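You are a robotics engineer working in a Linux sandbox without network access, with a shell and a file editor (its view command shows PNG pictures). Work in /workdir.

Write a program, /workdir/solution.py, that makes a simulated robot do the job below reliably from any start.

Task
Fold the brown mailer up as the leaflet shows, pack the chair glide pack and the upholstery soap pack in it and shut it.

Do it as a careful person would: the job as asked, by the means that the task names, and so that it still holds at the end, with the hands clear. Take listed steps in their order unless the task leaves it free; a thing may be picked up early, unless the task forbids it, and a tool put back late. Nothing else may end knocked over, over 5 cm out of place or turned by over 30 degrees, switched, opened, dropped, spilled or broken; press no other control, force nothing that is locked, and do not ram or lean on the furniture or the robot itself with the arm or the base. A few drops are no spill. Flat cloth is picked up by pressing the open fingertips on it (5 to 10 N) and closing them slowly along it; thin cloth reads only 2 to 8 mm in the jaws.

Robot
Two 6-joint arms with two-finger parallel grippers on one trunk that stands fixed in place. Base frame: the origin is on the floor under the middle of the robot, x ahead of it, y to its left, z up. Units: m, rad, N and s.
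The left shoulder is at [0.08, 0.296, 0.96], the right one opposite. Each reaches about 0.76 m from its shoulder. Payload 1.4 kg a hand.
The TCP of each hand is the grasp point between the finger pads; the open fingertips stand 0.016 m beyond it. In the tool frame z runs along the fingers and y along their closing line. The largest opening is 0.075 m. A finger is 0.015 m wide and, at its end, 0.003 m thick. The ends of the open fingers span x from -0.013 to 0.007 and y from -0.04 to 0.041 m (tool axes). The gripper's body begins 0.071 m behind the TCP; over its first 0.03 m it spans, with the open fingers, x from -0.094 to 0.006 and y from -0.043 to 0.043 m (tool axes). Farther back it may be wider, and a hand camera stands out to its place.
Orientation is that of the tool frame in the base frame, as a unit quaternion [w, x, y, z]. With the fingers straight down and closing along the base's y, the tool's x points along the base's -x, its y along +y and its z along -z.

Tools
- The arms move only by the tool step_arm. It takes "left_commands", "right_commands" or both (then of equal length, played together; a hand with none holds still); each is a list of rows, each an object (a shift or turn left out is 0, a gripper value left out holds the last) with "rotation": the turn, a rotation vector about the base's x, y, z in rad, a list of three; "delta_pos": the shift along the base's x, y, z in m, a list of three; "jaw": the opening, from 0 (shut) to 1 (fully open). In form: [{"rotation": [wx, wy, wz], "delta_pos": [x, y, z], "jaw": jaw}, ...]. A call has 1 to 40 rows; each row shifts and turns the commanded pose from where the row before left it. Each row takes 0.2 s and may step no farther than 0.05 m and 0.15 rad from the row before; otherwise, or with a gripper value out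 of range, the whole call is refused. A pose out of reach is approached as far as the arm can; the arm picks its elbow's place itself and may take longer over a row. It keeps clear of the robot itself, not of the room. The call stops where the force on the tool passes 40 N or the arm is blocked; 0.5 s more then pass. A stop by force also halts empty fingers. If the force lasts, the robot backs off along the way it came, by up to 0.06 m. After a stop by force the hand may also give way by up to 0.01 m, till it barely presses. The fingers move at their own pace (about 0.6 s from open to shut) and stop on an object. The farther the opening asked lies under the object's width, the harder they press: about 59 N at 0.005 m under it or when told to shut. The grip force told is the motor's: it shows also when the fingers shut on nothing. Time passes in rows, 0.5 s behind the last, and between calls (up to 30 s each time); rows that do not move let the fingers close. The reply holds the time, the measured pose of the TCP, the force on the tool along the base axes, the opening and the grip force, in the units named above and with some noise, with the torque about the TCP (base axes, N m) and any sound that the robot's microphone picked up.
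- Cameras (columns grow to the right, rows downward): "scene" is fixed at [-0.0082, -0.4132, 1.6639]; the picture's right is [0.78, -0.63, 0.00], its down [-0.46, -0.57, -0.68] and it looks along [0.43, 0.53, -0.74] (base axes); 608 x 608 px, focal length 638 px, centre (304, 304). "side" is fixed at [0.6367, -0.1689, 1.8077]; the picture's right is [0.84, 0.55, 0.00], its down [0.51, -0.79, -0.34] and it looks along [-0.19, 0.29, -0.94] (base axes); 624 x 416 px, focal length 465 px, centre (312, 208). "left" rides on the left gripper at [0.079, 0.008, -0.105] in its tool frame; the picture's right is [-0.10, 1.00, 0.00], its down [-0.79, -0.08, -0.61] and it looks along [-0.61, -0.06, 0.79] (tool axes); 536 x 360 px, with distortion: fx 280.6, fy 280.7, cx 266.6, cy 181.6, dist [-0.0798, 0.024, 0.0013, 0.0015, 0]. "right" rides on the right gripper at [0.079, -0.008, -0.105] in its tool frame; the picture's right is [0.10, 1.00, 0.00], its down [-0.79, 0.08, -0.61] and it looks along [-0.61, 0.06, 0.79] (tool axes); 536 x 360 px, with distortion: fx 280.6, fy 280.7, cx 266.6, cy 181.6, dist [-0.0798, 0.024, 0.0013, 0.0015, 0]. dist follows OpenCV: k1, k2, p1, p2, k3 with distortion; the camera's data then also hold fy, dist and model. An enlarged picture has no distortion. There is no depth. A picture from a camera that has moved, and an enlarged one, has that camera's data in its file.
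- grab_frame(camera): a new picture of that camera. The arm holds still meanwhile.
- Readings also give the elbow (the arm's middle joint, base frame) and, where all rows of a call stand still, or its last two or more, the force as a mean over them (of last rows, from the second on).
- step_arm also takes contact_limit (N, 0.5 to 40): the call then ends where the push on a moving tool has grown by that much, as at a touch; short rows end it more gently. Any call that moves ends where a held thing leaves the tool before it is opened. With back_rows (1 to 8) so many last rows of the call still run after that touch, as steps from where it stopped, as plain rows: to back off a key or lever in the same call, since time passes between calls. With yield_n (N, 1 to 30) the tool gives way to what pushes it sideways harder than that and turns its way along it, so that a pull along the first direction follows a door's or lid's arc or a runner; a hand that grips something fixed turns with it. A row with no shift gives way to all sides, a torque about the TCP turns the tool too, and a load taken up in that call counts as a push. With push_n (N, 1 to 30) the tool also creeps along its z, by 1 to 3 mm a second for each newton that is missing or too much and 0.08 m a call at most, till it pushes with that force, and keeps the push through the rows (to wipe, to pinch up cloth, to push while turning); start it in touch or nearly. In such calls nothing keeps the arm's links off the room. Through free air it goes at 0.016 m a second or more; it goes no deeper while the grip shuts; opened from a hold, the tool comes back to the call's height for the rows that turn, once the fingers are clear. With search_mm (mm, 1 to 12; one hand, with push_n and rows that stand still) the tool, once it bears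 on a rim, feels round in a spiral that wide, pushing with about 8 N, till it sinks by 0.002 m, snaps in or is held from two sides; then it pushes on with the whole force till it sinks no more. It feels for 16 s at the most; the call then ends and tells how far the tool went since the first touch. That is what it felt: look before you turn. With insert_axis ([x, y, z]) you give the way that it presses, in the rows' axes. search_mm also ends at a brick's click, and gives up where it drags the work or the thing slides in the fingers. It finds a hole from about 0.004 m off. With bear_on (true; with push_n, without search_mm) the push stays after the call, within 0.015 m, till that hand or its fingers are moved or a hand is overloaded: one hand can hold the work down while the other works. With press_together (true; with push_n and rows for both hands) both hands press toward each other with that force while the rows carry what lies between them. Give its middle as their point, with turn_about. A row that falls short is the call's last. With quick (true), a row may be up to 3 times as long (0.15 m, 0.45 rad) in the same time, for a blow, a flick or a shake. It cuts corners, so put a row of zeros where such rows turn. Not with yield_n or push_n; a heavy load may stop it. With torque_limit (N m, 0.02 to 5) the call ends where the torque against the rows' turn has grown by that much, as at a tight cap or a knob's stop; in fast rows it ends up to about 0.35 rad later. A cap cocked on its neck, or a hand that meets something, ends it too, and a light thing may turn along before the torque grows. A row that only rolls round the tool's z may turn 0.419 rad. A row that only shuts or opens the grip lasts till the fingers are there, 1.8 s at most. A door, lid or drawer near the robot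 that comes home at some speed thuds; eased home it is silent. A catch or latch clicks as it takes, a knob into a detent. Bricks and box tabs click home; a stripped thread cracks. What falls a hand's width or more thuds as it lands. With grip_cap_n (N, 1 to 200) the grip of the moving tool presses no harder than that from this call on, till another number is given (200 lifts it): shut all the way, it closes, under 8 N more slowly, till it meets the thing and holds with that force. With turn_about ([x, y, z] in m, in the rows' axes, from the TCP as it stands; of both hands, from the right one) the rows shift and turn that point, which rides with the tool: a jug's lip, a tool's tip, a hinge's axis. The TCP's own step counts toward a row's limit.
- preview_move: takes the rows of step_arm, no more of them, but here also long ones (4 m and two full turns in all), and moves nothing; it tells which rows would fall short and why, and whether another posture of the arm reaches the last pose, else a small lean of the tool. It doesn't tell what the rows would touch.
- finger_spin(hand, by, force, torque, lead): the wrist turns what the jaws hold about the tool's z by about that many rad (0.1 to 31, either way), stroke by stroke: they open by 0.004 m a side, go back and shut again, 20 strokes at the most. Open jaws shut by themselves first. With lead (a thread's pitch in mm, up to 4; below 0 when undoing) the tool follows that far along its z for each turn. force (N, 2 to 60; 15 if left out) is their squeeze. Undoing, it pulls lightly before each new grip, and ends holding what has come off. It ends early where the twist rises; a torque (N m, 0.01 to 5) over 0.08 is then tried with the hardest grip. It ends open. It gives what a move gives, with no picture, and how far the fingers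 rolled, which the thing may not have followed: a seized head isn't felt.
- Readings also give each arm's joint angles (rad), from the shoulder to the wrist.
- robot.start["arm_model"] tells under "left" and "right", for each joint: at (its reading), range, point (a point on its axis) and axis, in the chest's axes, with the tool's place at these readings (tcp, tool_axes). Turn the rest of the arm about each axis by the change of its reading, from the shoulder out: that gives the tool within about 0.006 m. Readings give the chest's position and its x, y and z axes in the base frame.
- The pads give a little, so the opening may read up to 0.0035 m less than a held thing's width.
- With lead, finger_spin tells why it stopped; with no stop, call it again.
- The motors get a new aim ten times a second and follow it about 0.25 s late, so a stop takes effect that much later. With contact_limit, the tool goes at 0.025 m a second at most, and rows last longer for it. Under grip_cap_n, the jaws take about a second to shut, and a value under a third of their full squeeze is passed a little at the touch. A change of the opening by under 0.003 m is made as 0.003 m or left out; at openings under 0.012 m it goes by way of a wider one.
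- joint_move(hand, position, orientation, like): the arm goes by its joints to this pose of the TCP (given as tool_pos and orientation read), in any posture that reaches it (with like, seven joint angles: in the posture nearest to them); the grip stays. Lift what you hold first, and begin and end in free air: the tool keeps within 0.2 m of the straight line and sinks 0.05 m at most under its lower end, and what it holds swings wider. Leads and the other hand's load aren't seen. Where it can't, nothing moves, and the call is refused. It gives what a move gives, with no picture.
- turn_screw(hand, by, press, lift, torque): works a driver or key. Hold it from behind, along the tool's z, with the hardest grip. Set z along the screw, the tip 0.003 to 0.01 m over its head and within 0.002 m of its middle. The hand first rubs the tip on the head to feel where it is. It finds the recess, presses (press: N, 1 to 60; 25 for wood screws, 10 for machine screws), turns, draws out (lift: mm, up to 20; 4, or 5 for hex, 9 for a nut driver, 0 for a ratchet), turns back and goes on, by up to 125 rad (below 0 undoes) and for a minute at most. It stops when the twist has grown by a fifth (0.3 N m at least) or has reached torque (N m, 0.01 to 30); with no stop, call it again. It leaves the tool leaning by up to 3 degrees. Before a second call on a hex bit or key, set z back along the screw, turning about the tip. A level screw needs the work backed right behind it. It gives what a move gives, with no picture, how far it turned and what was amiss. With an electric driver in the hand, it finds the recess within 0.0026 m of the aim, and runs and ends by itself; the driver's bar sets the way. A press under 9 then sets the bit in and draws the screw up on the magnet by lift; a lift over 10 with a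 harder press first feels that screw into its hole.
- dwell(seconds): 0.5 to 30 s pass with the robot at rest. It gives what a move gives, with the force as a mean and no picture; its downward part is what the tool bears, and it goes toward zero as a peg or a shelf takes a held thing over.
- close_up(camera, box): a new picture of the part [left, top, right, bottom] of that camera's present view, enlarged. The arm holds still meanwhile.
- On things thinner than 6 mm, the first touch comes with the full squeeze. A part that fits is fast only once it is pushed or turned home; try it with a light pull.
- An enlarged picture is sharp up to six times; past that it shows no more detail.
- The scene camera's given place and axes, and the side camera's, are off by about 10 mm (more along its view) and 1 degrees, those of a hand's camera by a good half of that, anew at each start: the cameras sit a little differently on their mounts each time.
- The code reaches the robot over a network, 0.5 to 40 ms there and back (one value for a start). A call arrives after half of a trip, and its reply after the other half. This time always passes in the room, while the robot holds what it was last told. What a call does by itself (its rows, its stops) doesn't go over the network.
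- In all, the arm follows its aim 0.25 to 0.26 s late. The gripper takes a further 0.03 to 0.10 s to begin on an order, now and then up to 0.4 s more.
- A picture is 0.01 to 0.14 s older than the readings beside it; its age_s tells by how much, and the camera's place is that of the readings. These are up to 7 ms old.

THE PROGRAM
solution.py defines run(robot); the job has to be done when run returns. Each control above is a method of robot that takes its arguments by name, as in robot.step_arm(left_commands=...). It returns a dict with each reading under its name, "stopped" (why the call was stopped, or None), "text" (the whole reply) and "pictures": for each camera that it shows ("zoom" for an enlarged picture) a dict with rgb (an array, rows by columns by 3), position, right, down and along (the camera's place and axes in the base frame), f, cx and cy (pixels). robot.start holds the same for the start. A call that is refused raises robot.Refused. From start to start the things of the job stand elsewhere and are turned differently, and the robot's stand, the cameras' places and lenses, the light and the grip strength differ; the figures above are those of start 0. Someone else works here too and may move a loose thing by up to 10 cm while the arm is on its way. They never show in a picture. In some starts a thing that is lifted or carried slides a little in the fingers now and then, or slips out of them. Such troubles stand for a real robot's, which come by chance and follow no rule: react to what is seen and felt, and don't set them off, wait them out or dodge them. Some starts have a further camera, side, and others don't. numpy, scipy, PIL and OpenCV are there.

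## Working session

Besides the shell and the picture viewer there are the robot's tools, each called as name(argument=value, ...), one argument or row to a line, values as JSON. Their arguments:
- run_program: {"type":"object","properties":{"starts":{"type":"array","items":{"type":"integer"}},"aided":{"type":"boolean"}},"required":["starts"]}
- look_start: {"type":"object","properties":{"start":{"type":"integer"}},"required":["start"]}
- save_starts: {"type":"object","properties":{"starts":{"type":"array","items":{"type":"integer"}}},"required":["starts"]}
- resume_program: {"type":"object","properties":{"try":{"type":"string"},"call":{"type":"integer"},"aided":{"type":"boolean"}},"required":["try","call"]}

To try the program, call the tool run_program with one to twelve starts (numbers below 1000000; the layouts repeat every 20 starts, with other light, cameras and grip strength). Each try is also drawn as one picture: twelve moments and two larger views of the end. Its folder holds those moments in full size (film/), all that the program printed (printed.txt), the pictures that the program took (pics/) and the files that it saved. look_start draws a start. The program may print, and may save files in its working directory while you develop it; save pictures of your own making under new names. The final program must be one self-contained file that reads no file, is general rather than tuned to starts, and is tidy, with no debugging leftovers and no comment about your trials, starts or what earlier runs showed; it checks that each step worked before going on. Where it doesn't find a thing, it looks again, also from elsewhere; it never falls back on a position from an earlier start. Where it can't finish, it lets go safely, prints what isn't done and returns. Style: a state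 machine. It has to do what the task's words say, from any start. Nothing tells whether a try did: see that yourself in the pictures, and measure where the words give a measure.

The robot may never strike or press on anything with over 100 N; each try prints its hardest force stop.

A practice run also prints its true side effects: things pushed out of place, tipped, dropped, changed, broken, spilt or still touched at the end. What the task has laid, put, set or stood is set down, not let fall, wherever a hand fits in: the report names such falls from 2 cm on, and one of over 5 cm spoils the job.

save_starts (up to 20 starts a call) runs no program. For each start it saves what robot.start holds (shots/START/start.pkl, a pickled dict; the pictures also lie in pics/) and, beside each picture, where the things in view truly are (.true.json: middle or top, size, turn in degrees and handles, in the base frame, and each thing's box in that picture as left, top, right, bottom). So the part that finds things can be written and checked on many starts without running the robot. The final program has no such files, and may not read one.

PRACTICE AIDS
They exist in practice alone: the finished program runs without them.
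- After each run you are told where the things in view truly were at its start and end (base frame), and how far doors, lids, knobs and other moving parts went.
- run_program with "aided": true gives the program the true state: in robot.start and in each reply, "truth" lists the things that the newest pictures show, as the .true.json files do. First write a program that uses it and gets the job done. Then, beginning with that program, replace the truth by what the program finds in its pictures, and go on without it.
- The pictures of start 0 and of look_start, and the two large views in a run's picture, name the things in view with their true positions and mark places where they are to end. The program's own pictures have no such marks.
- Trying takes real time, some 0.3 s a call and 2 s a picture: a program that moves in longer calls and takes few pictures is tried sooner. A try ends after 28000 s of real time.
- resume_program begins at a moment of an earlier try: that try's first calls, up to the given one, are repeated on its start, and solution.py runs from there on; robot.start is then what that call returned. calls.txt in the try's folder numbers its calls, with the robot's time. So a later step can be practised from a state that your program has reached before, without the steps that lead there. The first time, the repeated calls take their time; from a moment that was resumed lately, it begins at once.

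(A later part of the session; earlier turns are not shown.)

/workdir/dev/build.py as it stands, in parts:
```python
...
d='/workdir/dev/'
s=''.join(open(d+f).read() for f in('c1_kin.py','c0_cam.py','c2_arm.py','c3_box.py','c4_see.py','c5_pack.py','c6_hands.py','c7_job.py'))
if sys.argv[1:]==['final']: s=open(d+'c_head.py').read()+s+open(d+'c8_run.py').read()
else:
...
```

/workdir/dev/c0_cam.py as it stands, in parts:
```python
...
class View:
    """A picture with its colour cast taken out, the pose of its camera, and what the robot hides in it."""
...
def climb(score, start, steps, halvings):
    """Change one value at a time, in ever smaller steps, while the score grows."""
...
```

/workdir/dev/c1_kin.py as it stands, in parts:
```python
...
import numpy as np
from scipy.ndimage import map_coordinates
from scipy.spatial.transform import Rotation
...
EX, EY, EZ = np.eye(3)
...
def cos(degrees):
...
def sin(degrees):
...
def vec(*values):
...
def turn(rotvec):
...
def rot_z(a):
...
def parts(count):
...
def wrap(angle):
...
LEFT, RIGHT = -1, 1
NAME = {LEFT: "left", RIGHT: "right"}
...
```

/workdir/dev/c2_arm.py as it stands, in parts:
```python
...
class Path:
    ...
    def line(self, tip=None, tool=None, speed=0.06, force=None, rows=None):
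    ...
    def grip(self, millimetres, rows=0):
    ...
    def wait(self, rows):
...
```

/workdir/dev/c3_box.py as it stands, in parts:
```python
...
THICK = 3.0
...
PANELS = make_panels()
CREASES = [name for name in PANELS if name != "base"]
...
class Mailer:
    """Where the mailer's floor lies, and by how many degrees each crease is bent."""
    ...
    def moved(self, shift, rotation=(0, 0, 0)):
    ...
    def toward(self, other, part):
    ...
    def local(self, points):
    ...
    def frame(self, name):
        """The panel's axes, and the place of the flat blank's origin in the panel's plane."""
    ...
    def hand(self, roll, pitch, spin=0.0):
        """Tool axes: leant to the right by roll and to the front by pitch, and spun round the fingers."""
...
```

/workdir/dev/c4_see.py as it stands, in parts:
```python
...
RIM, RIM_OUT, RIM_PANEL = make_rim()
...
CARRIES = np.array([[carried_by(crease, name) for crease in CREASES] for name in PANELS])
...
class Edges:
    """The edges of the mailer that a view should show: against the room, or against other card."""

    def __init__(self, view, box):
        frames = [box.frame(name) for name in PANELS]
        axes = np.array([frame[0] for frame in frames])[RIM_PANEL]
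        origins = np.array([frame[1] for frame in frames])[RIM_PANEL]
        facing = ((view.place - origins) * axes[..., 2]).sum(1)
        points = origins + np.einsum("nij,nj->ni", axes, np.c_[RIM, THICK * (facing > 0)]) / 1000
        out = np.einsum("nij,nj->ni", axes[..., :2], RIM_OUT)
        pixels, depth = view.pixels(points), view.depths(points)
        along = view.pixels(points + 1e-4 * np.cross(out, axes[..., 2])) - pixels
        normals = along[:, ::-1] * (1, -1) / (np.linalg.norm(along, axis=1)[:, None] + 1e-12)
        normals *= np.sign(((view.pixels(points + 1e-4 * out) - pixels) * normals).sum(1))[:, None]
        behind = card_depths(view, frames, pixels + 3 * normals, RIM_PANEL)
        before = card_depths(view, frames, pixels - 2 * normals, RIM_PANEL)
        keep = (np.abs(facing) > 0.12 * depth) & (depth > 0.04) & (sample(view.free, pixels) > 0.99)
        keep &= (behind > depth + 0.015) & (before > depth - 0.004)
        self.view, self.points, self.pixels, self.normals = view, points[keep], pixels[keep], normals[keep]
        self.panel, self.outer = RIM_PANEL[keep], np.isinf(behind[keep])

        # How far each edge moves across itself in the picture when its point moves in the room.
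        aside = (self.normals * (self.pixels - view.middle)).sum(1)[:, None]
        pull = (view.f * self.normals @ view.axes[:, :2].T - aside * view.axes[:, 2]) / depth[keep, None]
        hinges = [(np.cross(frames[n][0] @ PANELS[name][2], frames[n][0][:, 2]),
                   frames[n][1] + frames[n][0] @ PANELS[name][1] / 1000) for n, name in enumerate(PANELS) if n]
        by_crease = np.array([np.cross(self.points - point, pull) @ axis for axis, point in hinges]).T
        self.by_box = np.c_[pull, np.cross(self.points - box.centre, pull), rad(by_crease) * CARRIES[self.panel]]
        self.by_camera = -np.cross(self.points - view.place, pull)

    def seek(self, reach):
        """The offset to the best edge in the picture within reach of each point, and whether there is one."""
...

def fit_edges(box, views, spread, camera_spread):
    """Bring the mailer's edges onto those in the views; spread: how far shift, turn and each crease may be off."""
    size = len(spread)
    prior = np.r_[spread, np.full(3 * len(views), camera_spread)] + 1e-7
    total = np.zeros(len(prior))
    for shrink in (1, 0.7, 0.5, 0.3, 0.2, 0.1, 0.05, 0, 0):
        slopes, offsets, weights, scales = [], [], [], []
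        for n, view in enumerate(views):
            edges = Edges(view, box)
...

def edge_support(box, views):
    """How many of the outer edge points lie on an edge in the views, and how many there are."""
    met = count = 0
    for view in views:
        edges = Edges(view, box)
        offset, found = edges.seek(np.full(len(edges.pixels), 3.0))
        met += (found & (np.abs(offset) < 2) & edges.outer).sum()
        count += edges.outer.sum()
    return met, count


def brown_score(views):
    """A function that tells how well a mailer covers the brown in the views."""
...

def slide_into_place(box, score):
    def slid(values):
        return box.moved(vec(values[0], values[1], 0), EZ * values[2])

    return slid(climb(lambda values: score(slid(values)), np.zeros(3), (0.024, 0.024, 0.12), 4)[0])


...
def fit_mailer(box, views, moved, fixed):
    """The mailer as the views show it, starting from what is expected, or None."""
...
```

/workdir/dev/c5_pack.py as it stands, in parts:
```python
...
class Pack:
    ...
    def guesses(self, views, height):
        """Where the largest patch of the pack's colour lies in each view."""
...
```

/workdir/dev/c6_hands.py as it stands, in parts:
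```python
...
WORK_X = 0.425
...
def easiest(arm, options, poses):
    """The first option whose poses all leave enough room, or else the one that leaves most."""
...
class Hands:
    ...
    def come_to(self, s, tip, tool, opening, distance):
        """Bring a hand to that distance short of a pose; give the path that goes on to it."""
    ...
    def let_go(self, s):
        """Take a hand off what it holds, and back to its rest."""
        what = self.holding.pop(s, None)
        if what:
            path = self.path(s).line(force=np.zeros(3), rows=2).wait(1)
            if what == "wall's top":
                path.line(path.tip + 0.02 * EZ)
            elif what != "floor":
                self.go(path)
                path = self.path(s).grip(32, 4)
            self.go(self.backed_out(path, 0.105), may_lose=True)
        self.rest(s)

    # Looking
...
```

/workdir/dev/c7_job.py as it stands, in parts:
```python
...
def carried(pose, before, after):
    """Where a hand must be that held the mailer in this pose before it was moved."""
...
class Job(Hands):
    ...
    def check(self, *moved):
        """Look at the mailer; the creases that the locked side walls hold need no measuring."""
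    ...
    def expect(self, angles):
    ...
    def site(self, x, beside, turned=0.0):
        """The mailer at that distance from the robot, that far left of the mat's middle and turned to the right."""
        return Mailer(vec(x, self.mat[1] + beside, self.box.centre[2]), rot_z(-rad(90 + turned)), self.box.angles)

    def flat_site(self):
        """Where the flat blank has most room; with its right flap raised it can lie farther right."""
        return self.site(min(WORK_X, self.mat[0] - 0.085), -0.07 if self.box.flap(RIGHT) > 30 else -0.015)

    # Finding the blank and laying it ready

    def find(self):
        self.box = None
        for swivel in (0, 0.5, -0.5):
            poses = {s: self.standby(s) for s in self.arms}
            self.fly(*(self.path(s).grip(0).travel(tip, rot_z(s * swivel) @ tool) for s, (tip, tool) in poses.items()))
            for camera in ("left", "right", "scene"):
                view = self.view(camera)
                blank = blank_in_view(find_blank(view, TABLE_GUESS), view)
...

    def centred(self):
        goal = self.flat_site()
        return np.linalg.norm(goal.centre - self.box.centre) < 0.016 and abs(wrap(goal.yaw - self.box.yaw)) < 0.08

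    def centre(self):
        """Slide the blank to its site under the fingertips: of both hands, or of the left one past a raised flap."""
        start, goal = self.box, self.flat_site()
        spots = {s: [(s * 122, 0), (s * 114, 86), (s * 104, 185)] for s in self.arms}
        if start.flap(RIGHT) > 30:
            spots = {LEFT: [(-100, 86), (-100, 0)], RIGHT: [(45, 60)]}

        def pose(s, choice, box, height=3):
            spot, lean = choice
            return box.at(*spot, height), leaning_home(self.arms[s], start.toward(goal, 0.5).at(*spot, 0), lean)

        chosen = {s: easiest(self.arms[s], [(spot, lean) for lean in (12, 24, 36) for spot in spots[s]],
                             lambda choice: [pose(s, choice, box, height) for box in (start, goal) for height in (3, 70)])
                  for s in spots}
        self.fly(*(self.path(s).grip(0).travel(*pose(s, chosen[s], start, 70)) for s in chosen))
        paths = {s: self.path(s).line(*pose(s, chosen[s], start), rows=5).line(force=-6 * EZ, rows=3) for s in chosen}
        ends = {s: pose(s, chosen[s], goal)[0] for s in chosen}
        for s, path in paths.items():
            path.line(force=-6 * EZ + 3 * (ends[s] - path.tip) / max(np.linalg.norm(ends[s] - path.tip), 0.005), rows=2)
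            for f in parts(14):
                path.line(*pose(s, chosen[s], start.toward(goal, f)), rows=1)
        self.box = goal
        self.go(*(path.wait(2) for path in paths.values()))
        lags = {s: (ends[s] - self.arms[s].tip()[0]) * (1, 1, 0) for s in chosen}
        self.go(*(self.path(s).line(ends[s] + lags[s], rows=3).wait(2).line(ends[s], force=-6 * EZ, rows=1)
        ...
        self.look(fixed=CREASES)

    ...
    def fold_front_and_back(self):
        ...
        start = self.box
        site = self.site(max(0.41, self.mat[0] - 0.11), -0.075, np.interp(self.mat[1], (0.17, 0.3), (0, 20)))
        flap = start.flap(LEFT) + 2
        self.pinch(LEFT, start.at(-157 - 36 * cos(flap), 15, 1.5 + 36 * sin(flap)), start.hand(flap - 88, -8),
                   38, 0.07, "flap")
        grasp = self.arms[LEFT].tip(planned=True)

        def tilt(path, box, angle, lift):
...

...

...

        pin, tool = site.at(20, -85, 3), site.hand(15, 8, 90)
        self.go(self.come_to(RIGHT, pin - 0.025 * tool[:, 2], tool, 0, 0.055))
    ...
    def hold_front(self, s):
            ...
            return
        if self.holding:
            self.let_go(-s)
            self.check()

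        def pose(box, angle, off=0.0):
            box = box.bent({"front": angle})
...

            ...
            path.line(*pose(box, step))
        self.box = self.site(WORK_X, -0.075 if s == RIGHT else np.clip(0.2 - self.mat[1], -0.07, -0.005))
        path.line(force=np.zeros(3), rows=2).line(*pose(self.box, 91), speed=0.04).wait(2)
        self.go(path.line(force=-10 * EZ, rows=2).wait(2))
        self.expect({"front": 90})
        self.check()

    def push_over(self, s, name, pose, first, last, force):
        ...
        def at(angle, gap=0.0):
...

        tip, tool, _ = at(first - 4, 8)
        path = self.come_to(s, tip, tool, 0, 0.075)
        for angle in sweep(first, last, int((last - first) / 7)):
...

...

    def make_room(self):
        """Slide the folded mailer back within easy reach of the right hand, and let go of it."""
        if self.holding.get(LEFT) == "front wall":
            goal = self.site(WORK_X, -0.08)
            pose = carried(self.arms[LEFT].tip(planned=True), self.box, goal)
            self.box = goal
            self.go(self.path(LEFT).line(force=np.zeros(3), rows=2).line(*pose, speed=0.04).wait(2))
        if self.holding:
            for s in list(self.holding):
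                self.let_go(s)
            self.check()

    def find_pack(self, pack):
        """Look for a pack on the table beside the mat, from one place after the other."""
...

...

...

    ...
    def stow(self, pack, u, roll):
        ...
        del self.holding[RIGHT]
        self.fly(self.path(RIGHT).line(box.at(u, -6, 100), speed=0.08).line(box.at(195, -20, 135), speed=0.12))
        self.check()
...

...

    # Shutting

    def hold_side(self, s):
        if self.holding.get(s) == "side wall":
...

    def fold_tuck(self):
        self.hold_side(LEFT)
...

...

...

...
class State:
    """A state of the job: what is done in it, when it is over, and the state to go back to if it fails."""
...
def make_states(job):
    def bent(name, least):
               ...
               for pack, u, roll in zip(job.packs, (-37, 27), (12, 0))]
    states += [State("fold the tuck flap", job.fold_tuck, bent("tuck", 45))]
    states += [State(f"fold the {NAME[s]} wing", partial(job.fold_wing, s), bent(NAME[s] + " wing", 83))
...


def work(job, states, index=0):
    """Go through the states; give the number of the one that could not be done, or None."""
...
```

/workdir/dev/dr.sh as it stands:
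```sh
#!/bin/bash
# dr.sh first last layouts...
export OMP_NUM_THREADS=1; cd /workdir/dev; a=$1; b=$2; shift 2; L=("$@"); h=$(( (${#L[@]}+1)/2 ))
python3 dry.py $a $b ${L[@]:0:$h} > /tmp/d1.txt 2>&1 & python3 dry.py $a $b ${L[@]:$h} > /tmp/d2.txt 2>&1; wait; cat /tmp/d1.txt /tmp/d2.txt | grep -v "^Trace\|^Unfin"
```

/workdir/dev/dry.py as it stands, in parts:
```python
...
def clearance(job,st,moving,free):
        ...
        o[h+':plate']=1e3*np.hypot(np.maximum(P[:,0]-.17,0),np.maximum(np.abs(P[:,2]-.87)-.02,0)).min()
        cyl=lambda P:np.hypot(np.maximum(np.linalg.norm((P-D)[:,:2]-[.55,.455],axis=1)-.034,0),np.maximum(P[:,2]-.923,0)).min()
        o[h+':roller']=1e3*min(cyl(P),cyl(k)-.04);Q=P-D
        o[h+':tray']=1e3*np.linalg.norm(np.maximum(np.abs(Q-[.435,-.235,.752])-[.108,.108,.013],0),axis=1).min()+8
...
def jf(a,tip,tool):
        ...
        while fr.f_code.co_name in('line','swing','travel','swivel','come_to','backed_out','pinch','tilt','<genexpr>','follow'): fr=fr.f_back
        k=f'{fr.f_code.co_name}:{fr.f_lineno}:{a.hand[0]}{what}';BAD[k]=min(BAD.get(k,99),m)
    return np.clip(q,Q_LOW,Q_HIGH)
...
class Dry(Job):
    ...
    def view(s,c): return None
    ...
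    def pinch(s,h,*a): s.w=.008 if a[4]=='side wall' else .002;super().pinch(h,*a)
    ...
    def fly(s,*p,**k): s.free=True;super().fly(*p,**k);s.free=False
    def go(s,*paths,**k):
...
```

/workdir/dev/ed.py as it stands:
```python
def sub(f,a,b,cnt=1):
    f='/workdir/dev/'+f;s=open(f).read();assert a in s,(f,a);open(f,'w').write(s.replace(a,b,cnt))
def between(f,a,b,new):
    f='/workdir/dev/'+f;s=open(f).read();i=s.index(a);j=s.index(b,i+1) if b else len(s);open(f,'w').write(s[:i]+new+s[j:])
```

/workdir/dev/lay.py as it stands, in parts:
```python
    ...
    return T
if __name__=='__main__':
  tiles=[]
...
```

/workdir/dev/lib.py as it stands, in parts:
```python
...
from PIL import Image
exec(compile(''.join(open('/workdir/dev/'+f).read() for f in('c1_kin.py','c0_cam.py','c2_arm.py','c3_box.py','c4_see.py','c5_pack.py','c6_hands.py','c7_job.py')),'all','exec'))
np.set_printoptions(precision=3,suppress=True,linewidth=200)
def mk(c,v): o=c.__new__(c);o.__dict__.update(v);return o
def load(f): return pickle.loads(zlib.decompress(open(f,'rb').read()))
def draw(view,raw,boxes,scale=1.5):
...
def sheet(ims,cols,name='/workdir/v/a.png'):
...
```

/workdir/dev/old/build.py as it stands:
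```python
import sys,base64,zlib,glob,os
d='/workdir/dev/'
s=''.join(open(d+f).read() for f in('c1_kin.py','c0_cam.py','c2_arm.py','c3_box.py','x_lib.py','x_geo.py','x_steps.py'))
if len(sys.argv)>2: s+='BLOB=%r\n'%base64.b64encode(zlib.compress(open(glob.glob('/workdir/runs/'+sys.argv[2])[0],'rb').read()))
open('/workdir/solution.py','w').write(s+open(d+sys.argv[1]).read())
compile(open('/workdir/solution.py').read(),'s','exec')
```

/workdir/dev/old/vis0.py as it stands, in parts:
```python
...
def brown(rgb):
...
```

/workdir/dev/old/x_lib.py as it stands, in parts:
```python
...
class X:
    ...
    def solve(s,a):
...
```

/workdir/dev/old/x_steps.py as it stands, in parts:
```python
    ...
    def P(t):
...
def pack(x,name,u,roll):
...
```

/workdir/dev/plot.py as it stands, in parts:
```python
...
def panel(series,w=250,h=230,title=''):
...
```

```bash
cd /workdir/dev; python3 - <<'EOF'
from ed import *
sub('dry.py',"[.55,.455],axis=1)-.034,0)","[.55,.455],axis=1)-np.where(P[:,2]<.83,.034,.022),0)")
sub('dry.py',"k=f'{fr.f_code.co_name}:","k=f'[{job.i}]{fr.f_code.co_name[:6]}:")
sub('c7_job.py',"            spots = {LEFT: [(-100, 86), (-100, 0)], RIGHT: [(45, 60)]}","            spots = {LEFT: [(0, 52)]}")
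sub('c7_job.py',"""        site = self.site(max(0.41, self.mat[0] - 0.11), -0.075, np.interp(self.mat[1], (0.17, 0.3), (0, 20)))
        flap = start.flap(LEFT) + 2
        self.pinch(LEFT, start.at(-157 - 36 * cos(flap), 15, 1.5 + 36 * sin(flap)), start.hand(flap - 88, -8),
                   38, 0.07, "flap")
""","""        site = self.site(WORK_X, -0.075, np.interp(self.mat[1], (0.2, 0.3), (0, 13)))
        flap = start.flap(LEFT) + 2

        def on_flap(box, pitch, off=0.0):
            tool = box.hand(flap - 88, pitch)
            return box.at(-157 - 36 * cos(flap), 15, 1.5 + 36 * sin(flap)) - off * tool[:, 2], tool

        pitch = easiest(self.arms[LEFT], (-8, -2, 4, 10, 16), lambda pitch: [
            on_flap(box, pitch, off) for box in (start, site) for off in (0, 0.07)])
        self.pinch(LEFT, *on_flap(start, pitch), 38, 0.07, "flap")
""")
sub('c7_job.py',"pin, tool = site.at(20, -85, 3), site.hand(15, 8, 90)","pin, tool = site.at(35, -85, 3), site.hand(20, 9, 85)")
between('c7_job.py','    def make_room','    def find_pack','''    def make_room(self):
        """Stand the folded mailer where the right hand reaches into it, and let go of it."""
        far = np.interp(self.mat[1], (0.19, 0.3), (0, 1))
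        goal = self.site(WORK_X - 0.04 * far, -0.08 - 0.02 * far, -28 * far)
        if not self.lies_at(goal):
            if LEFT not in self.holding:
                self.hold_side(LEFT, goal)
            else:
                self.slide(LEFT, goal)
        self.free_hands()

''')
between('c7_job.py','    def hold_side','    def fold_tuck','''    def hold_side(self, s, site=None):
        """Take a side wall between the fingers, slide the mailer to its site and hold it down."""
        if self.holding.get(s) == "side wall":
            return
        self.free_hands()
        self.pinch(s, self.box.at(s * 89.8, -17, 43), self.box.hand(s * 2, 40), 38, 0.08, "side wall", 0.006, 0.013)
        self.slide(s, site or self.site(WORK_X, -0.08))
        self.check()

''')
sub('c7_job.py','''        if self.holding:
            self.let_go(-s)
            self.check()

        def pose(box, angle, off''','''        self.free_hands()

        def pose(box, angle, off''')
sub('c7_job.py','''        if self.holding:
            for s in list(self.holding):
                self.let_go(s)
            self.check()
        box, arm''','''        self.free_hands()
        box, arm''')
sub('c7_job.py','''        self.box = self.site(WORK_X, -0.075 if s == RIGHT else np.clip(0.2 - self.mat[1], -0.07, -0.005))
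        path.line(force=np.zeros(3), rows=2).line(*pose(self.box, 91), speed=0.04).wait(2)
        self.go(path.line(force=-10 * EZ, rows=2).wait(2))
        self.expect({"front": 90})
        self.check()
''','''        self.go(path)
        self.expect({"front": 90})
        self.slide(s, self.site(WORK_X, -0.075 if s == RIGHT else np.clip(0.2 - self.mat[1], -0.07, -0.005)))
        self.check()
''')
sub('c7_job.py','''    # Finding the blank and laying it ready
''','''    def lies_at(self, site):
        return np.linalg.norm(site.centre - self.box.centre) < 0.016 and abs(wrap(site.yaw - self.box.yaw)) < 0.08

    def slide(self, s, site):
        """Slide the mailer to a site by the wall that this hand holds, and hold it down there."""
        path, start = self.path(s).line(force=np.zeros(3), rows=2), self.box
        grasp = path.tip, path.tool
        for f in parts(1 + int(np.linalg.norm(site.centre - start.centre) / 0.008 + abs(wrap(site.yaw - start.yaw)) / 0.05)):
            path.line(*carried(grasp, start, start.toward(site, f)), rows=1)
        self.box = Mailer(site.centre, site.axes, start.angles)
        self.go(path.wait(2).line(force=-10 * EZ, rows=2).wait(2))

    def free_hands(self):
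        if self.holding:
            for s in list(self.holding):
                self.let_go(s)
            self.check()

    # Finding the blank and laying it ready
''')
between('c7_job.py','    def centred','    def centre(self)','''    def centred(self):
        return self.lies_at(self.flat_site())

''')
EOF
python3 build.py; time ./dr.sh 1 99 10 17 15 21 20 1 3 22
```

```text
10 [0.486 0.294] 916 s [6] l:table=7 [7] r:plate=3 [16] r:tray=10 [17] l~tuck=6 [18] l~tuck=6 [19] l:plate=0 
      [7]push_o:1407:lfar=-5 [18]pick:1572:rJ3=10 [18]pick:1586:rJ3=10 [21]push_o:1407:lfar=-10
17 [0.434 0.294] 909 s [6] l:table=7 [7] r:plate=3 [16] r:tray=10 [17] l~tuck=6 [18] l~tuck=6 [19] l:plate=0 
      [7]push_o:1407:lfar=-5 [21]push_o:1407:lfar=-10
15 [0.434 0.25 ] 907 s [7] r:plate=9 [17] l~tuck=6 [18] l~tuck=6 [19] l:plate=0 
      [21]push_o:1407:lJ4=2
21 [0.52  0.294] 922 s [6] l:table=7 [7] r:plate=3 [16] r:tray=10 [17] l~tuck=6 [18] r:tray=8 l~tuck=6 [19] l:plate=0 
      [7]push_o:1407:lfar=-5 [21]push_o:1407:lfar=-10
20 [0.382 0.294] 909 s [7] r:plate=3 [9] l:roller=3 [16] r:tray=10 [17] l~tuck=6 [18] l~tuck=6 [19] l:plate=0 
      [6]let_go:1049:lJ4=-13 [7]push_o:1407:lfar=-5 [18]pick:1572:rJ3=14 [18]pick:1586:rJ3=14 [21]push_o:1407:lfar=-10
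1 [0.482 0.246] 908 s [7] r:plate=10 [17] l~tuck=6 [18] l~tuck=6 [19] l:plate=0 
      [21]push_o:1407:lJ4=8
3 [0.382 0.098] 906 s [9] l:roller=3 [17] l~tuck=6 [18] l~tuck=6 
      
22 [0.534 0.098] 901 s [17] l~tuck=6 [18] r:tray=8 l~tuck=6 
      
real	1m37.071s
user	3m4.896s
sys	0m3.049s
```

```bash
cd /workdir/dev; python3 - <<'EOF'
from ed import *
sub('c7_job.py',"np.interp(self.mat[1], (0.2, 0.3), (0, 13)))","9 * self.far_left())")
sub('c7_job.py',"""        far = np.interp(self.mat[1], (0.19, 0.3), (0, 1))
        goal = self.site(WORK_X - 0.04 * far, -0.08 - 0.02 * far, -28 * far)
""","""        far = self.far_left()
        goal = self.site(WORK_X - 0.02 * far, -0.08 - 0.03 * far, -28 * far)
""")
sub('c7_job.py',"    def flat_site(self)",'''    def far_left(self):
        """From 0 to 1: how hard it is for the right hand to reach the mat."""
        return np.interp(self.mat[1], (0.2, 0.3), (0, 1))

    def site_for(self, s):
        """Where the mailer stands while this hand works on its side."""
        if s == LEFT:
            return self.site(WORK_X, -0.08, -5 * self.far_left())
        return self.site(WORK_X, np.clip(0.2 - self.mat[1], -0.07, -0.005))

    def flat_site(self)''')
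sub('c7_job.py',"self.slide(s, self.site(WORK_X, -0.075 if s == RIGHT else np.clip(0.2 - self.mat[1], -0.07, -0.005)))","self.slide(s, self.site_for(-s))")
sub('c7_job.py',"site or self.site(WORK_X, -0.08))","site or self.site_for(LEFT))")
sub('c7_job.py','38, 0.08, "side wall"','38, 0.052, "side wall"')
sub('c7_job.py',"path = self.come_to(s, tip, tool, 0, 0.075)","path = self.come_to(s, tip, tool, 0, 0.06)")
between('c7_job.py','        self.fly(self.path(RIGHT).line(box.at(u, -6, 100)','    # Shutting','''        self.fly(self.path(RIGHT).line(box.at(u, -6, 100), speed=0.08).grip(75, 2))
        seen = pack.guesses([self.view("right")], box.centre[2])
        pack.packed = any(np.all(np.abs(box.local(point)[:2]) < (72, 48)) for point in seen)
        self.fly(self.path(RIGHT).line(box.at(195, -20, 135), speed=0.12))
        self.check()

''')
sub('dry.py',"o[h+':roller']=1e3*min(cyl(P),cyl(k)-.04)","o[h+':roller']=1e3*cyl(P);o[h+':armroller']=1e3*(cyl(k)-.04)")
EOF
python3 build.py; time ./dr.sh 6 99 10 15 21 20 3 8
```

```text
10 [0.486 0.294] 902 s [7] r:plate=7 [8] l:plate=7 [14] r:tray=8 [16] r:tray=10 [18] r~right wing=10 [19] l:plate=0 [21] l:plate=9 
      [18]pick:1582:rJ3=10 [18]pick:1596:rJ3=10
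15 [0.434 0.25 ] 895 s [7] r:plate=11 [19] l:plate=6 
      
21 [0.52  0.294] 907 s [7] r:plate=7 [8] l:plate=7 [14] r:tray=8 [16] r:tray=10 [18] r:tray=8 [19] l:plate=0 [21] l:plate=9 
      
20 [0.382 0.294] 896 s [7] r:plate=7 [8] l:plate=7 [9] l:roller=10 [16] r:tray=10 [19] l:plate=0 [21] l:plate=9 
      [18]pick:1582:rJ3=14 [18]pick:1596:rJ3=14
3 [0.382 0.098] 895 s [9] l:roller=10 
      
8 [0.386 0.146] 892 s [9] l:roller=9 [18] r:tray=9 
      
real	0m58.695s
user	1m52.003s
sys	0m1.985s
```

```bash
cd /workdir/dev; python3 - <<'EOF'
from ed import *
sub('c7_job.py',"site or self.site_for(LEFT))","site or (self.site_for(LEFT) if s == RIGHT else self.site(WORK_X, -0.08)))")
sub('c7_job.py',"""            if LEFT not in self.holding:
                self.hold_side(LEFT, goal)
            else:
                self.slide(LEFT, goal)
""","""            if LEFT in self.holding:
                self.slide(LEFT, goal)
            else:
                self.hold_side(RIGHT, goal)
""")
between('c7_job.py','    states += [State("fold the tuck flap"','def work(','''    return states + [State("fold the left wing", partial(job.fold_wing, LEFT), bent("left wing", 83)),
                     State("fold the tuck flap", job.fold_tuck, bent("tuck", 45)),
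                     State("fold the right wing", partial(job.fold_wing, RIGHT), bent("right wing", 83)),
                     State("shut the lid", job.shut, bent("lid", 84), "fold the left wing")]


''')
sub('c7_job.py',"-5 * self.far_left())","-4 * self.far_left())")
EOF
python3 build.py; time ./dr.sh 17 99 10 20 3 9; python3 build.py CHEAT=0 LOUD=ready,room,front\ and
```

```text
10 [0.486 0.294] 904 s [18] r~right wing=10 
      [18]pick:1582:rJ3=10 [18]pick:1596:rJ3=10 [19]push_o:1417:lJ4=5
20 [0.382 0.294] 898 s  
      [18]pick:1582:rJ3=14 [18]pick:1596:rJ3=14 [19]push_o:1417:lJ4=5
3 [0.382 0.098] 895 s  
      
9 [0.534 0.146] 892 s [17] lean=-39 [18] lean=-42 
      
real	0m35.709s
user	1m4.761s
sys	0m1.060s
```

run_program(
  starts=[10],
  aided=true,
)

```text
start 10: the program ran to its end; ended at 438 s after 138 calls; force stops 0; side effects: mailer front is still touched; picture: runs/066_start10/film.png
truly, at the start (base frame, m): brown mailer middle [0.357, 0.26, 0.741], turned -91.0 degrees; chair glide pack middle [0.608, -0.143, 0.749], turned 125.0 degrees; brown mailer inside top [0.361, 0.26, 0.743], turned -91.0 degrees; upholstery soap pack middle [0.599, -0.032, 0.749], turned 128.0 degrees; brown mailer left outer wall middle [0.358, 0.385, 0.741], turned to -0.0 degrees (shut 90.0, open 0.0); brown mailer left front ear middle [0.271, 0.376, 0.741], turned to -0.0 degrees (shut 90.0, open 0.0); brown mailer left wall top middle [0.358, 0.42, 0.741], turned to 0.0 degrees (shut 90.0, open 0.0); brown mailer front wall middle [0.269, 0.261, 0.741], turned to 0.0 degrees (shut 90.0, open 0.0); brown mailer left back ear middle [0.444, 0.374, 0.741], turned to 0.0 degrees (shut 90.0, open 0.0); brown mailer back wall middle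 [0.445, 0.259, 0.741], turned to -0.0 degrees (shut 90.0, open 0.0); brown mailer left inner wall middle [0.359, 0.454, 0.741], turned to 0.0 degrees (shut 90.0, open 0.0); brown mailer left lid wing middle [0.532, 0.363, 0.741], turned to 0.0 degrees (shut 90.0, open 0.0); brown mailer right outer wall middle [0.355, 0.135, 0.741], turned to -0.0 degrees (shut 90.0, open 0.0); brown mailer lid middle [0.531, 0.258, 0.741], turned to -0.0 degrees (shut 90.0, open 0.0); brown mailer right front ear middle [0.269, 0.146, 0.741], turned to -0.0 degrees (shut 90.0, open 0.0); brown mailer right back ear middle [0.442, 0.144, 0.741], turned to 0.0 degrees (shut 90.0, open 0.0)
truly, at the end (base frame, m): brown mailer middle [0.431, 0.21, 0.741], turned -88.0 degrees; chair glide pack middle [0.608, -0.143, 0.749], turned 125.0 degrees; brown mailer inside top [0.435, 0.21, 0.743], turned -88.0 degrees; upholstery soap pack middle [0.599, -0.032, 0.749], turned 128.0 degrees; brown mailer right front ear middle [0.379, 0.093, 0.772], turned to 1.1 degrees (shut 90.0, open 0.0); brown mailer front wall middle [0.375, 0.208, 0.773], turned to 90.7 degrees (shut 90.0, open 0.0); brown mailer right outer wall middle [0.435, 0.085, 0.742], turned to 0.6 degrees (shut 90.0, open 0.0); brown mailer right wall top middle [0.437, 0.051, 0.743], turned to 6.3 degrees (shut 90.0, open 0.0); brown mailer left inner wall middle [0.424, 0.386, 0.774], turned to 9.5 degrees (shut 90.0, open 0.0); brown mailer right inner wall middle [0.437, 0.031, 0.769], turned to 50.7 degrees (shut 90.0, open 0.0); brown mailer right back ear middle [0.506, 0.098, 0.768], turned to -1.2 degrees (shut 90.0, open 0.0); brown mailer back wall middle [0.502, 0.213, 0.77], turned to 62.6 degrees (shut 90.0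, open 0.0); brown mailer left wall top middle [0.425, 0.369, 0.744], turned to 51.7 degrees (shut 90.0, open 0.0); brown mailer left front ear middle [0.371, 0.323, 0.772], turned to 1.1 degrees (shut 90.0, open 0.0); brown mailer left lid wing middle [0.535, 0.319, 0.848], turned to 10.8 degrees (shut 90.0, open 0.0); brown mailer left outer wall middle [0.426, 0.335, 0.742], turned to 0.0 degrees (shut 90.0, open 0.0)
truly, parts that move: brown mailer left outer wall turns from 90 (shut) to 0 (open) degrees: -0 at the start, -0.4 to 5.3 on the way, 0 at the end; brown mailer left front ear turns from 90 (shut) to 0 (open) degrees: -0 at the start, -0 to 1.3 on the way, 1.1 at the end; brown mailer left wall top turns from 90 (shut) to 0 (open) degrees: 0 at the start, 0 to 101 on the way, 51.7 at the end; brown mailer front wall turns from 90 (shut) to 0 (open) degrees: 0 at the start, 0 to 91 on the way, 90.7 at the end; brown mailer left back ear turns from 90 (shut) to 0 (open) degrees: 0 at the start, -10.1 to 140.6 on the way, 83.7 at the end; brown mailer back wall turns from 90 (shut) to 0 (open) degrees: -0 at the start, -0.7 to 141 on the way, 62.6 at the end; brown mailer left inner wall turns from 90 (shut) to 0 (open) degrees: 0 at the start, 0 to 23.6 on the way, 9.5 at the end; brown mailer left lid wing turns from 90 (shut) to 0 (open) degrees: 0 at the start, 0 to 10.8 on the way, 10.8 at the end
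2,3) f(-1,3,-6) w0
    l(-123,6,75) d(-1,6,2) f(0,-1,-1) w0 r(118,3,74) d(-4,3,1) f(1,-0,0) w0
    l(-196,-19,135) d(-1,1,0) f(-0,0,0) w0 r(196,-17,134) d(1,3,-1) f(-0,0,0) w0
  look8 497/533 moved(-2,-0)y-1.6  | err(-0,-1)y-0.2 
[2] calibrate call 24 t72
  cal 16 [0.53]
  gauge (1,-1,1) 0.2 mat [0.486 0.294 0.741]
[3] raise the right flap call 61 t178
  look25 480/514 moved(0,-1)y0.1 rt=54 | err(0,-1)y0.1 rt:7 ri:52
[4] make room on the left call 74 t219
    l(-1,50,69) d(-1,-2,-1) f(-0,-0,0) w0 rt=7 ri=52
    l(-3,50,5) d(-3,-2,2) f(4,1,-7) w0
    l(-0,58,72) d(-0,6,-1) f(0,-1,1) w0
    l(-196,-19,136) d(-1,1,1) f(0,-0,-1) w0 r(196,-20,136) d(1,-0,1) f(-0,-0,-0) w0
  look26 484/557 moved(-17,2)y-1.4  | err(0,-1)y0.5 rt:7 ri:51
[4] make room on the left call 81 t236
    l(1,53,71) d(1,1,1) f(-0,-0,0) w0
    l(-6,49,5) d(-6,-3,2) f(4,1,-7) w0
    l(1,56,72) d(1,4,-1) f(0,-1,1) w0
    l(-194,-19,136) d(1,1,1) f(0,-0,-0) w0
  look27 473/552 moved(-7,2)y-1.3  | err(-0,-2)y0.6 rt:7 ri:51
[5] raise the left flap call 88 t253
  look28 448/490 moved(0,1)y0.1 lt=64 | err(1,-0)y0.7 rt:7 ri:51 lt:52 li:10
[6] fold the front and back walls call 101 t292
    l(-198,10,99) d(-0,-1,0) f(-0,0,0) w38 lt=52 li=10
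    l(-172,15,35) d(0,-0,1) f(-0,0,0) w2 lt=56
  pinch 1.9 (0,-0,1)
    l(-168,-24,93) d(4,-4,-4) f(-0,0,1) w2
    r(63,-101,76) d(1,-3,-1) f(1,0,-0) w0
    r(46,-94,22) d(3,-5,-4) f(1,-0,0) w0
    l(-170,-29,71) d(1,-5,-1) f(1,2,-0) w2 r(39,-88,5) d(4,-3,2) f(-1,0,-10) w0 F=37
    l(-169,-48,78) d(2,-4,-0) f(1,3,-1) w2 F=52
    l(-173,-52,104) d(-1,-2,-4) f(1,0,2) w2 r(74,-102,111) d(-0,1,1) f(0,-0,-1) w0 F=32 lo=3
    r(142,129,290) d(5,2,-3) f(-1,-0,-1) w0
    r(55,150,243) d(3,0,-3) f(0,-0,-1) w0
    l(-179,13,36) d(-7,-2,1) f(1,1,-0) w2 r(57,88,169) d(5,19,19) f(-3,-1,-3) w0 B=77 L=11 lo=0
    r(42,-19,74) d(-10,22,26) f(-1,-1,-3) w0 F=29 B=138 rbe=-3 lbe=-3
    r(127,74,188) d(-1,1,0) f(0,-0,-0) w0 B=82 L=1
    r(198,-18,132) d(3,2,-3) f(0,-0,-0) w0
    l(-177,15,36) d(-6,-0,2) f(1,1,-0) w2
    l(-202,11,103) d(-1,1,-2) f(0,0,1) w32 lt=52
    l(-194,-19,133) d(1,1,-2) f(-0,0,1) w0
  look29 490/532 moved(-7,3)y0.8 F=29 B=81 | err(-1,0)y0.2 rt:6 ri:51 lt:52 li:10
[7] fold the left back ear call 123 t386
  pinch 2.3 (-12,9,15)
  look30 369/417 moved(-6,12)y-0.9  | err(1,-3)y-0.3 rt:6 ri:51 lt:52 li:10
  look31 LOST  | err(-11,5)y0.7 B:63 rt:6 ri:51 lw:11 lt:52 li:10
fold the left back ear: the mailer was not seen where it should be
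HALT
calls 138 t436 real 422
```

```bash
cd /workdir/dev; ls /workdir/runs/066_start10 | tr '\n' ' '; cat > lk.py <<'EOF'
from lib import *
"lk.py run n.. : draw looks: expected red, fitted green"
ims=[]
for a in sys.argv[2:]:
    d=load(glob.glob(f'/workdir/runs/{sys.argv[1]}*/{int(a):03d}.look')[0]);V=[View(*r) for r in d['raw']];exp=mk(Mailer,d['box'])
    t0=time.time();got=fit_mailer(exp,V,d['moved'],d['fixed']);t=time.time()-t0
    true=d['true'] and mk(Mailer,d['true']).bent({**(got or exp).angles,**d['A']})
    print(a,d['state'],d['moved'],'%.1fs'%t,got and (edge_support(got,V),true and true.local(got.centre)[:2]),'true supp',true and edge_support(true,V))
    print('   ',*[f'{n}:{exp.angles[n]:.0f}>{got.angles[n] if got else 0:.0f}'+(f"({d['A'][n]:.0f})" if n in d['A'] else '') for n in CREASES])
    ims+=[draw(v,r[0],[exp,got or true]) for v,r in zip(V,d['raw'])]
sheet(ims,2)
EOF
OMP_NUM_THREADS=1 python3 lk.py 066 30 31
```

```text
001.cal 002.cal 003.cal 004.cal 005.cal 006.cal 007.cal 008.look 009.cal 010.cal 011.cal 012.cal 013.cal 014.cal 015.cal 016.cal 017.cal 018.cal 019.cal 020.cal 021.cal 022.cal 023.cal 024.cal 025.look 026.look 027.look 028.look 029.look 030.look 031.look 101.state 123.state 17.state 24.state 61.state 74.state 81.state 88.state calls.txt film film.png pics printed.txt solution.py 30 fold the left back ear () 0.5s ((np.int64(369), np.int64(417)), array([ 1.478, -2.514])) true supp (np.int64(183), np.int64(417))
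    front:90>90(88) back:81>78(78) lid:2>1 tuck:-1>-1 right front ear:-0>-2(1) right back ear:-1>-0(-1) right wing:1>1(0) right outer:-2>-3(0) right top:53>53(6) right inner:1>1(51) left front ear:1>-0(1) left back ear:-1>-1 left wing:1>2(0) left outer:0>0 left top:62>62(52) left inner:-2>-1(10)
31 fold the left back ear ('left back ear',) 1.5s None true supp (np.int64(178), np.int64(388))
    front:90>0(91) back:78>0(63) lid:1>0 tuck:-1>0 right front ear:-2>0(1) right back ear:-0>0(-1) right wing:1>0 right outer:-3>0(1) right top:53>0(6) right inner:1>0(51) left front ear:-0>0(1) left back ear:92>0 left wing:2>0(11) left outer:0>0(0) left top:62>0(52) left inner:-1>0(10)
```

View /workdir/v/a.png

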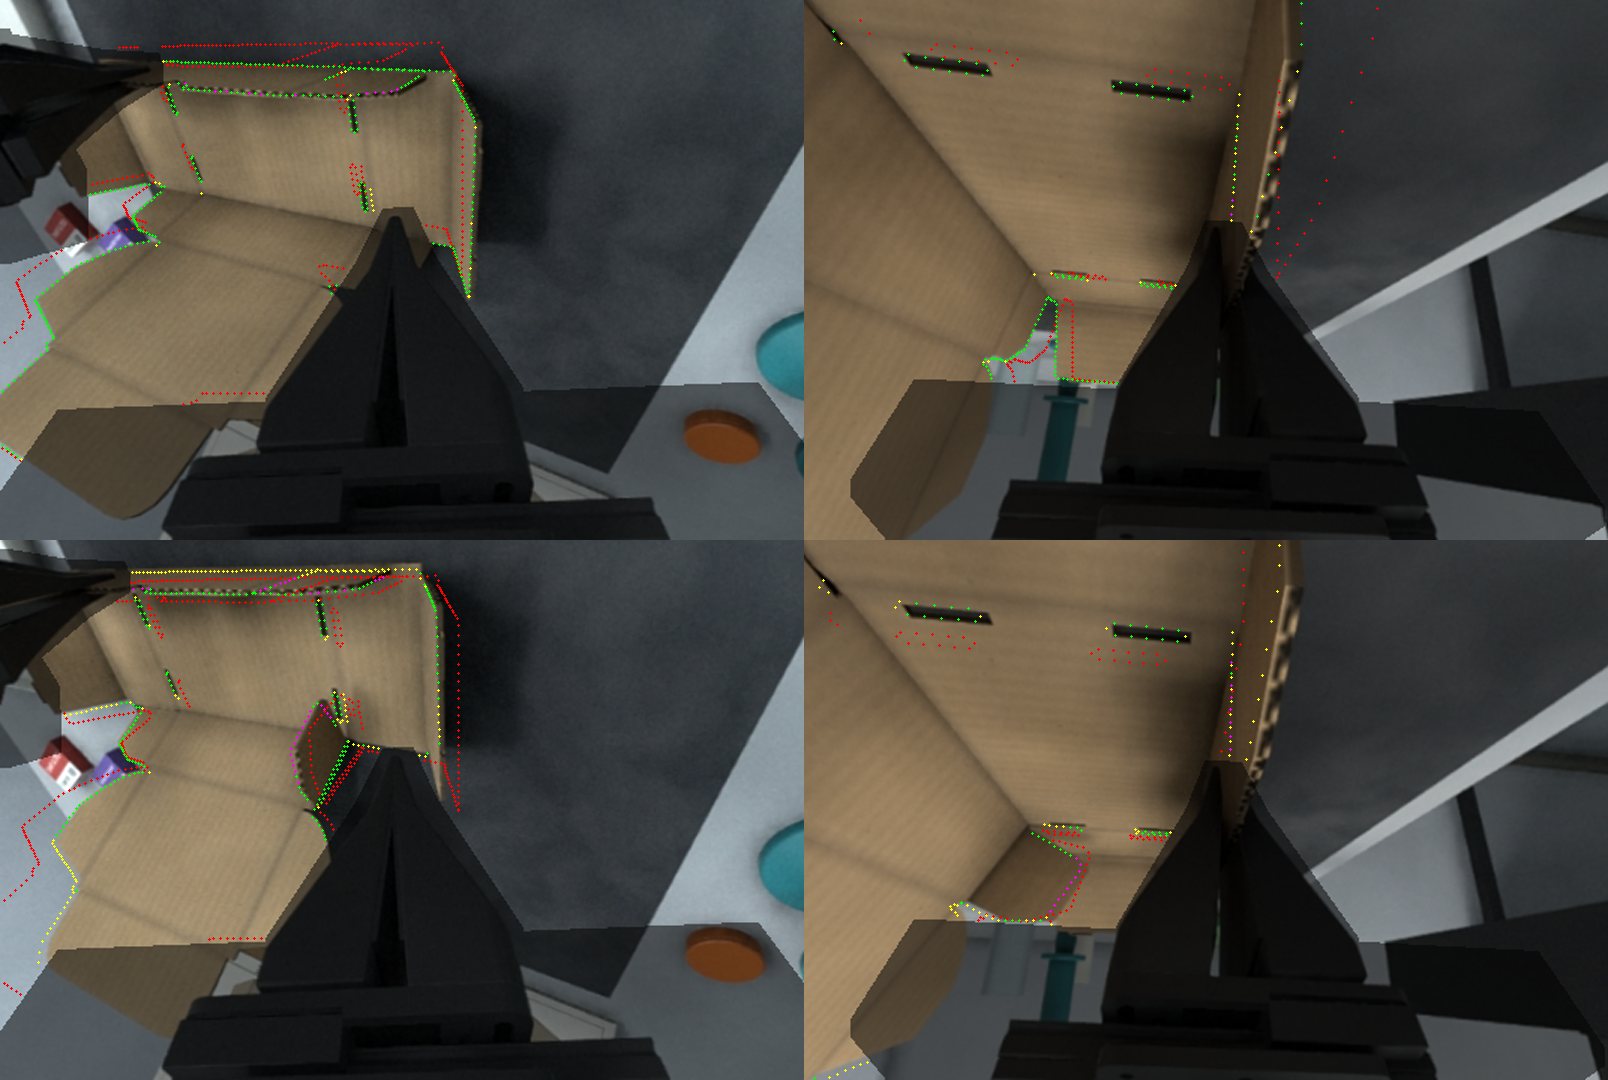

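```bash
cd /workdir/dev; python3 - <<'EOF'
from ed import *
between('c4_see.py','def fit_edges','def edge_support','''def fit_edges(box, views, doubts, camera_doubt):
    """Bring the mailer's edges onto those in the views; each column of doubts is a way in which it may be off."""
    size = len(doubts)
    prior = block_diag(doubts, camera_doubt * np.eye(3 * len(views)))
    total = np.zeros(prior.shape[1])
    for shrink in (1, 0.7, 0.5, 0.3, 0.2, 0.1, 0.05, 0, 0):
        slopes, offsets, weights, scales = [], [], [], []
        for n, view in enumerate(views):
            edges = Edges(view, box)
            slope = np.zeros((len(edges.pixels), len(prior)))
            slope[:, :size], slope[:, size + 3 * n:size + 3 * n + 3] = edges.by_box, edges.by_camera
            slopes.append(slope @ prior)
            reach = np.clip(2 * shrink * np.linalg.norm(slopes[-1], axis=1), 2.5, 30)
            offset, found = edges.seek(reach)
            offsets.append(offset)
            weights.append(found * np.where(edges.outer, 1.0, 0.4 * (reach < 12)))
            scales.append(reach / 4)
        slope, offset, weight, scale = (np.concatenate(part) for part in (slopes, offsets, weights, scales))
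        step = np.zeros(len(total))
        for _ in range(5):
            trust = 0.15 * weight / (scale ** 2 + (offset - slope @ step) ** 2)
            step = np.linalg.solve(slope.T @ (slope * trust[:, None]) + np.eye(len(total)),
                                   slope.T @ (trust * offset) - total)
        total += step
        step = prior @ step
        box = box.moved(step[:3], step[3:6])
        box = box.bent({name: box.angles[name] + change for name, change in zip(CREASES, step[6:])})
        for n, view in enumerate(views):
            view.axes = turn(step[size + 3 * n:size + 3 * n + 3]) @ view.axes
    return box


''')
between('c4_see.py','def slide_into_place',None,'''def fit_outline(box, score, loose, reach):
    """Slide the mailer and bend its loose creases till it covers the brown."""
    def changed(values):
        bends = {name: box.angles[name] + change for name, change in zip(loose, values[3:])}
        return box.moved(vec(*values[:2], 0), EZ * values[2]).bent(bends)

    steps = np.r_[reach, reach, 5 * reach, np.full(len(loose), 12)]
    return changed(climb(lambda values: score(changed(values)) - 30 * np.log1p((values / steps) ** 2).sum(),
                         0 * steps, steps, 3)[0])


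def blank_in_view(blank, view):
    """The flat blank as this one view places it, or None."""
    blank = fit_outline(blank, brown_score([view]), [], 0.024)
    doubts = np.eye(6 + len(CREASES), 6) * np.repeat([0.012, 0.06], 3)
    blank = fit_edges(fit_edges(blank, [view], doubts, 0), [view], doubts, 0)
    met, count = edge_support(blank, [view])
    return blank if met > max(100, 0.7 * count) else None


def best_angle(box, views, score, name):
    """The angle of one crease that agrees best with the brown and with the edges in the views."""
    carried = CARRIES[:, CREASES.index(name)]

    def agreement(angle):
        bent = box.bent({name: angle})
        total = score(bent) / 10 - 1.5 * np.log1p(((angle - box.angles[name]) / 10) ** 2)
        for view in views:
            edges = Edges(view, bent, carried)
            offset, found = edges.seek(np.full(len(edges.pixels), 3.0))
            total += (found * np.exp(-(offset / 2.5) ** 2) - 0.4).sum()
        return total

    return max(box.angles[name] % 4 + np.arange(-4, 124, 4), key=agreement)


def doubts_about(fixed, scale):
    """The ways in which a mailer that is roughly in place may be off."""
    doubts = np.diag(np.r_[0.004 * scale, 0.004 * scale, 0.0005, 0.003, 0.003, 0.03 * scale,
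                           [3.0 * scale * (name not in fixed) for name in CREASES]])
    for side in NAME.values():
        top, inner = (6 + CREASES.index(f"{side} {part}") for part in ("top", "inner"))
        doubts[[top, inner], inner] = vec(-5, 5) * doubts[inner, inner]
    return doubts


def fit_mailer(box, views, moved, fixed):
    """The mailer as the views show it, starting from what is expected, or None."""
    score, fits = brown_score(views), []
    free = [name for name in CREASES if name not in fixed and "inner" not in name]
    for loose, reach in (([name for name in free if name in moved or name == "back"], 0.006), (free, 0.024)):
        found = fit_edges(fit_outline(box, score, loose, reach), views, doubts_about(fixed, 1), 0.004)
        for name in moved:
            found = found.bent({name: best_angle(found, views, score, name)})
        found = fit_edges(found, views, doubts_about(fixed, 0.6), 0.002)
        met, count = edge_support(found, views)
        fits.append((met / max(count, 60), Mailer(vec(*found.centre[:2], box.centre[2]), rot_z(found.yaw), found.angles)))
        if fits[-1][0] > 0.8:
            break
    support, found = max(fits, key=lambda fit: fit[0])
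    return found if support > 0.62 else None


''')
sub('c4_see.py',"    def __init__(self, view, box):\n","    def __init__(self, view, box, panels=np.ones(len(PANELS), bool)):\n")
sub('c4_see.py',"""        axes = np.array([frame[0] for frame in frames])[RIM_PANEL]
        origins = np.array([frame[1] for frame in frames])[RIM_PANEL]
""","""        rim, rim_out, panel = (part[panels[RIM_PANEL]] for part in (RIM, RIM_OUT, RIM_PANEL))
        axes = np.array([frame[0] for frame in frames])[panel]
        origins = np.array([frame[1] for frame in frames])[panel]
""")
sub('c4_see.py',"np.c_[RIM, THICK","np.c_[rim, THICK")
sub('c4_see.py',"axes[..., :2], RIM_OUT)","axes[..., :2], rim_out)")
sub('c4_see.py',"3 * normals, RIM_PANEL)","3 * normals, panel)")
sub('c4_see.py',"2 * normals, RIM_PANEL)","2 * normals, panel)")
sub('c4_see.py',"= RIM_PANEL[keep],","= panel[keep],")
sub('c1_kin.py',"from scipy.ndimage","from scipy.linalg import block_diag\nfrom scipy.ndimage")
EOF
cat > ta.py <<'EOF'
from lib import *
"ta.py glob... : test the estimator on saved looks; prints only what is off unless -v"
SH={n:''.join(w[0] for w in n.split()) if ' ' in n else n[0].upper() for n in CREASES}
verbose='-v' in sys.argv
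def one(f):
    d=load(f);V=[View(*r) for r in d['raw']];exp=mk(Mailer,d['box']);t0=time.time();got=fit_mailer(exp,V,d['moved'],d['fixed']);t=time.time()-t0
    o=f"{f.split('/')[-2][:3]}/{f[-8:-5]} {d['state'][-18:]} {t:.1f}s "
    if got is None: return o+'LOST',True
    m,c=edge_support(got,V);o+=f'{m}/{c} ';bad=m<.7*c
    if d['true']:
        T=mk(Mailer,d['true']);e=T.local(got.centre)[:2];y=np.degrees(wrap(got.yaw-T.yaw));o+=f'e({e[0]:.0f},{e[1]:.0f}) y{y:.1f} ';bad|=np.abs(e).max()>4 or abs(y)>1.5
    A=dict(d['A']);G=dict(got.angles)
    for s in('left','right'):
        if s+' top' in A and s+' inner' in A: A[s+' top']+=A.pop(s+' inner');G[s+' top']+=G[s+' inner']
        else: A.pop(s+' top',0);A.pop(s+' inner',0)
    for n in CREASES:
        off=n in A and abs(A[n]-G[n])>6;bad|=off
        if off or n in d['moved']: o+=f"{SH[n]}={G[n]:.0f}"+(f'({A[n]:.0f}) ' if n in A else ' ')
    return o,bad
if __name__=='__main__':
    from multiprocessing import Pool
    F=sorted(f for a in sys.argv[1:] if a!='-v' for f in glob.glob(f'/workdir/runs/{a}.look'))
    R=Pool(2).map(one,F,1)
    for o,bad in R:
        if bad or verbose: print('*' if bad else ' ',o)
    print(sum(b for _,b in R),'bad of',len(R))
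EOF
OMP_NUM_THREADS=1 python3 ta.py -v '06[56]*/*'
```

```text
  065/008 lay it ready 1.1s 482/506 e(1,-1) y-0.2 
  065/009 lay it ready 0.9s 466/489 e(1,-1) y-0.0 
  065/010 lay it ready 0.9s 464/490 e(1,-2) y-0.1 
  065/027 ise the right flap 2.1s 443/467 e(-1,-0) y0.1 rt=50(55) 
  065/028 aise the left flap 1.9s 422/453 e(1,1) y0.1 lt=53(59) 
  066/008 lay it ready 0.9s 501/533 e(-1,-1) y-0.2 
  066/025 ise the right flap 1.8s 485/525 e(-0,-1) y0.1 rt=55(59) 
  066/026 e room on the left 1.0s 480/558 e(-0,-1) y0.5 
  066/027 e room on the left 1.0s 474/552 e(-1,-2) y0.6 
  066/028 aise the left flap 1.6s 490/554 e(1,-0) y0.6 lt=58(62) 
  066/029 ont and back walls 3.1s 500/541 e(-1,1) y0.2 F=26 B=80 
  066/030  the left back ear 1.1s 371/410 e(1,-2) y-0.3 
* 066/031  the left back ear 1.5s 353/399 e(-1,-2) y0.3 lbe=87 lw=4(11) 
1 bad of 13
```

```bash
cd /workdir/dev; OMP_NUM_THREADS=1 python3 lk.py 066 25 29; python3 build.py state='066*/123.state' LOUD=ear,flap,stand,lock STOP=12
```

```text
25 raise the right flap ('right top',) 1.8s ((np.int64(485), np.int64(525)), array([-0.177, -0.909])) true supp (np.int64(471), np.int64(522))
    front:0>0 back:0>0 lid:0>-0 tuck:0>-0 right front ear:0>-1(0) right back ear:0>0(0) right wing:0>0 right outer:0>0(1) right top:55>34(7) right inner:0>22(52) left front ear:0>-0(0) left back ear:0>-0(0) left wing:0>-0 left outer:0>0(0) left top:0>-0(0) left inner:0>0(-0)
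29 fold the front and back walls ('front', 'back') 2.9s ((np.int64(500), np.int64(541)), array([-0.778,  0.586])) true supp (np.int64(477), np.int64(536))
    front:29>26 back:81>80 lid:-0>3 tuck:-0>-2 right front ear:0>1(1) right back ear:0>-1(-1) right wing:-0>1(0) right outer:-1>-2(0) right top:53>37(6) right inner:0>18(51) left front ear:-0>2(1) left back ear:-0>-1(-1) left wing:-0>1(0) left outer:1>1(-0) left top:64>54(52) left inner:-0>7(10)
```

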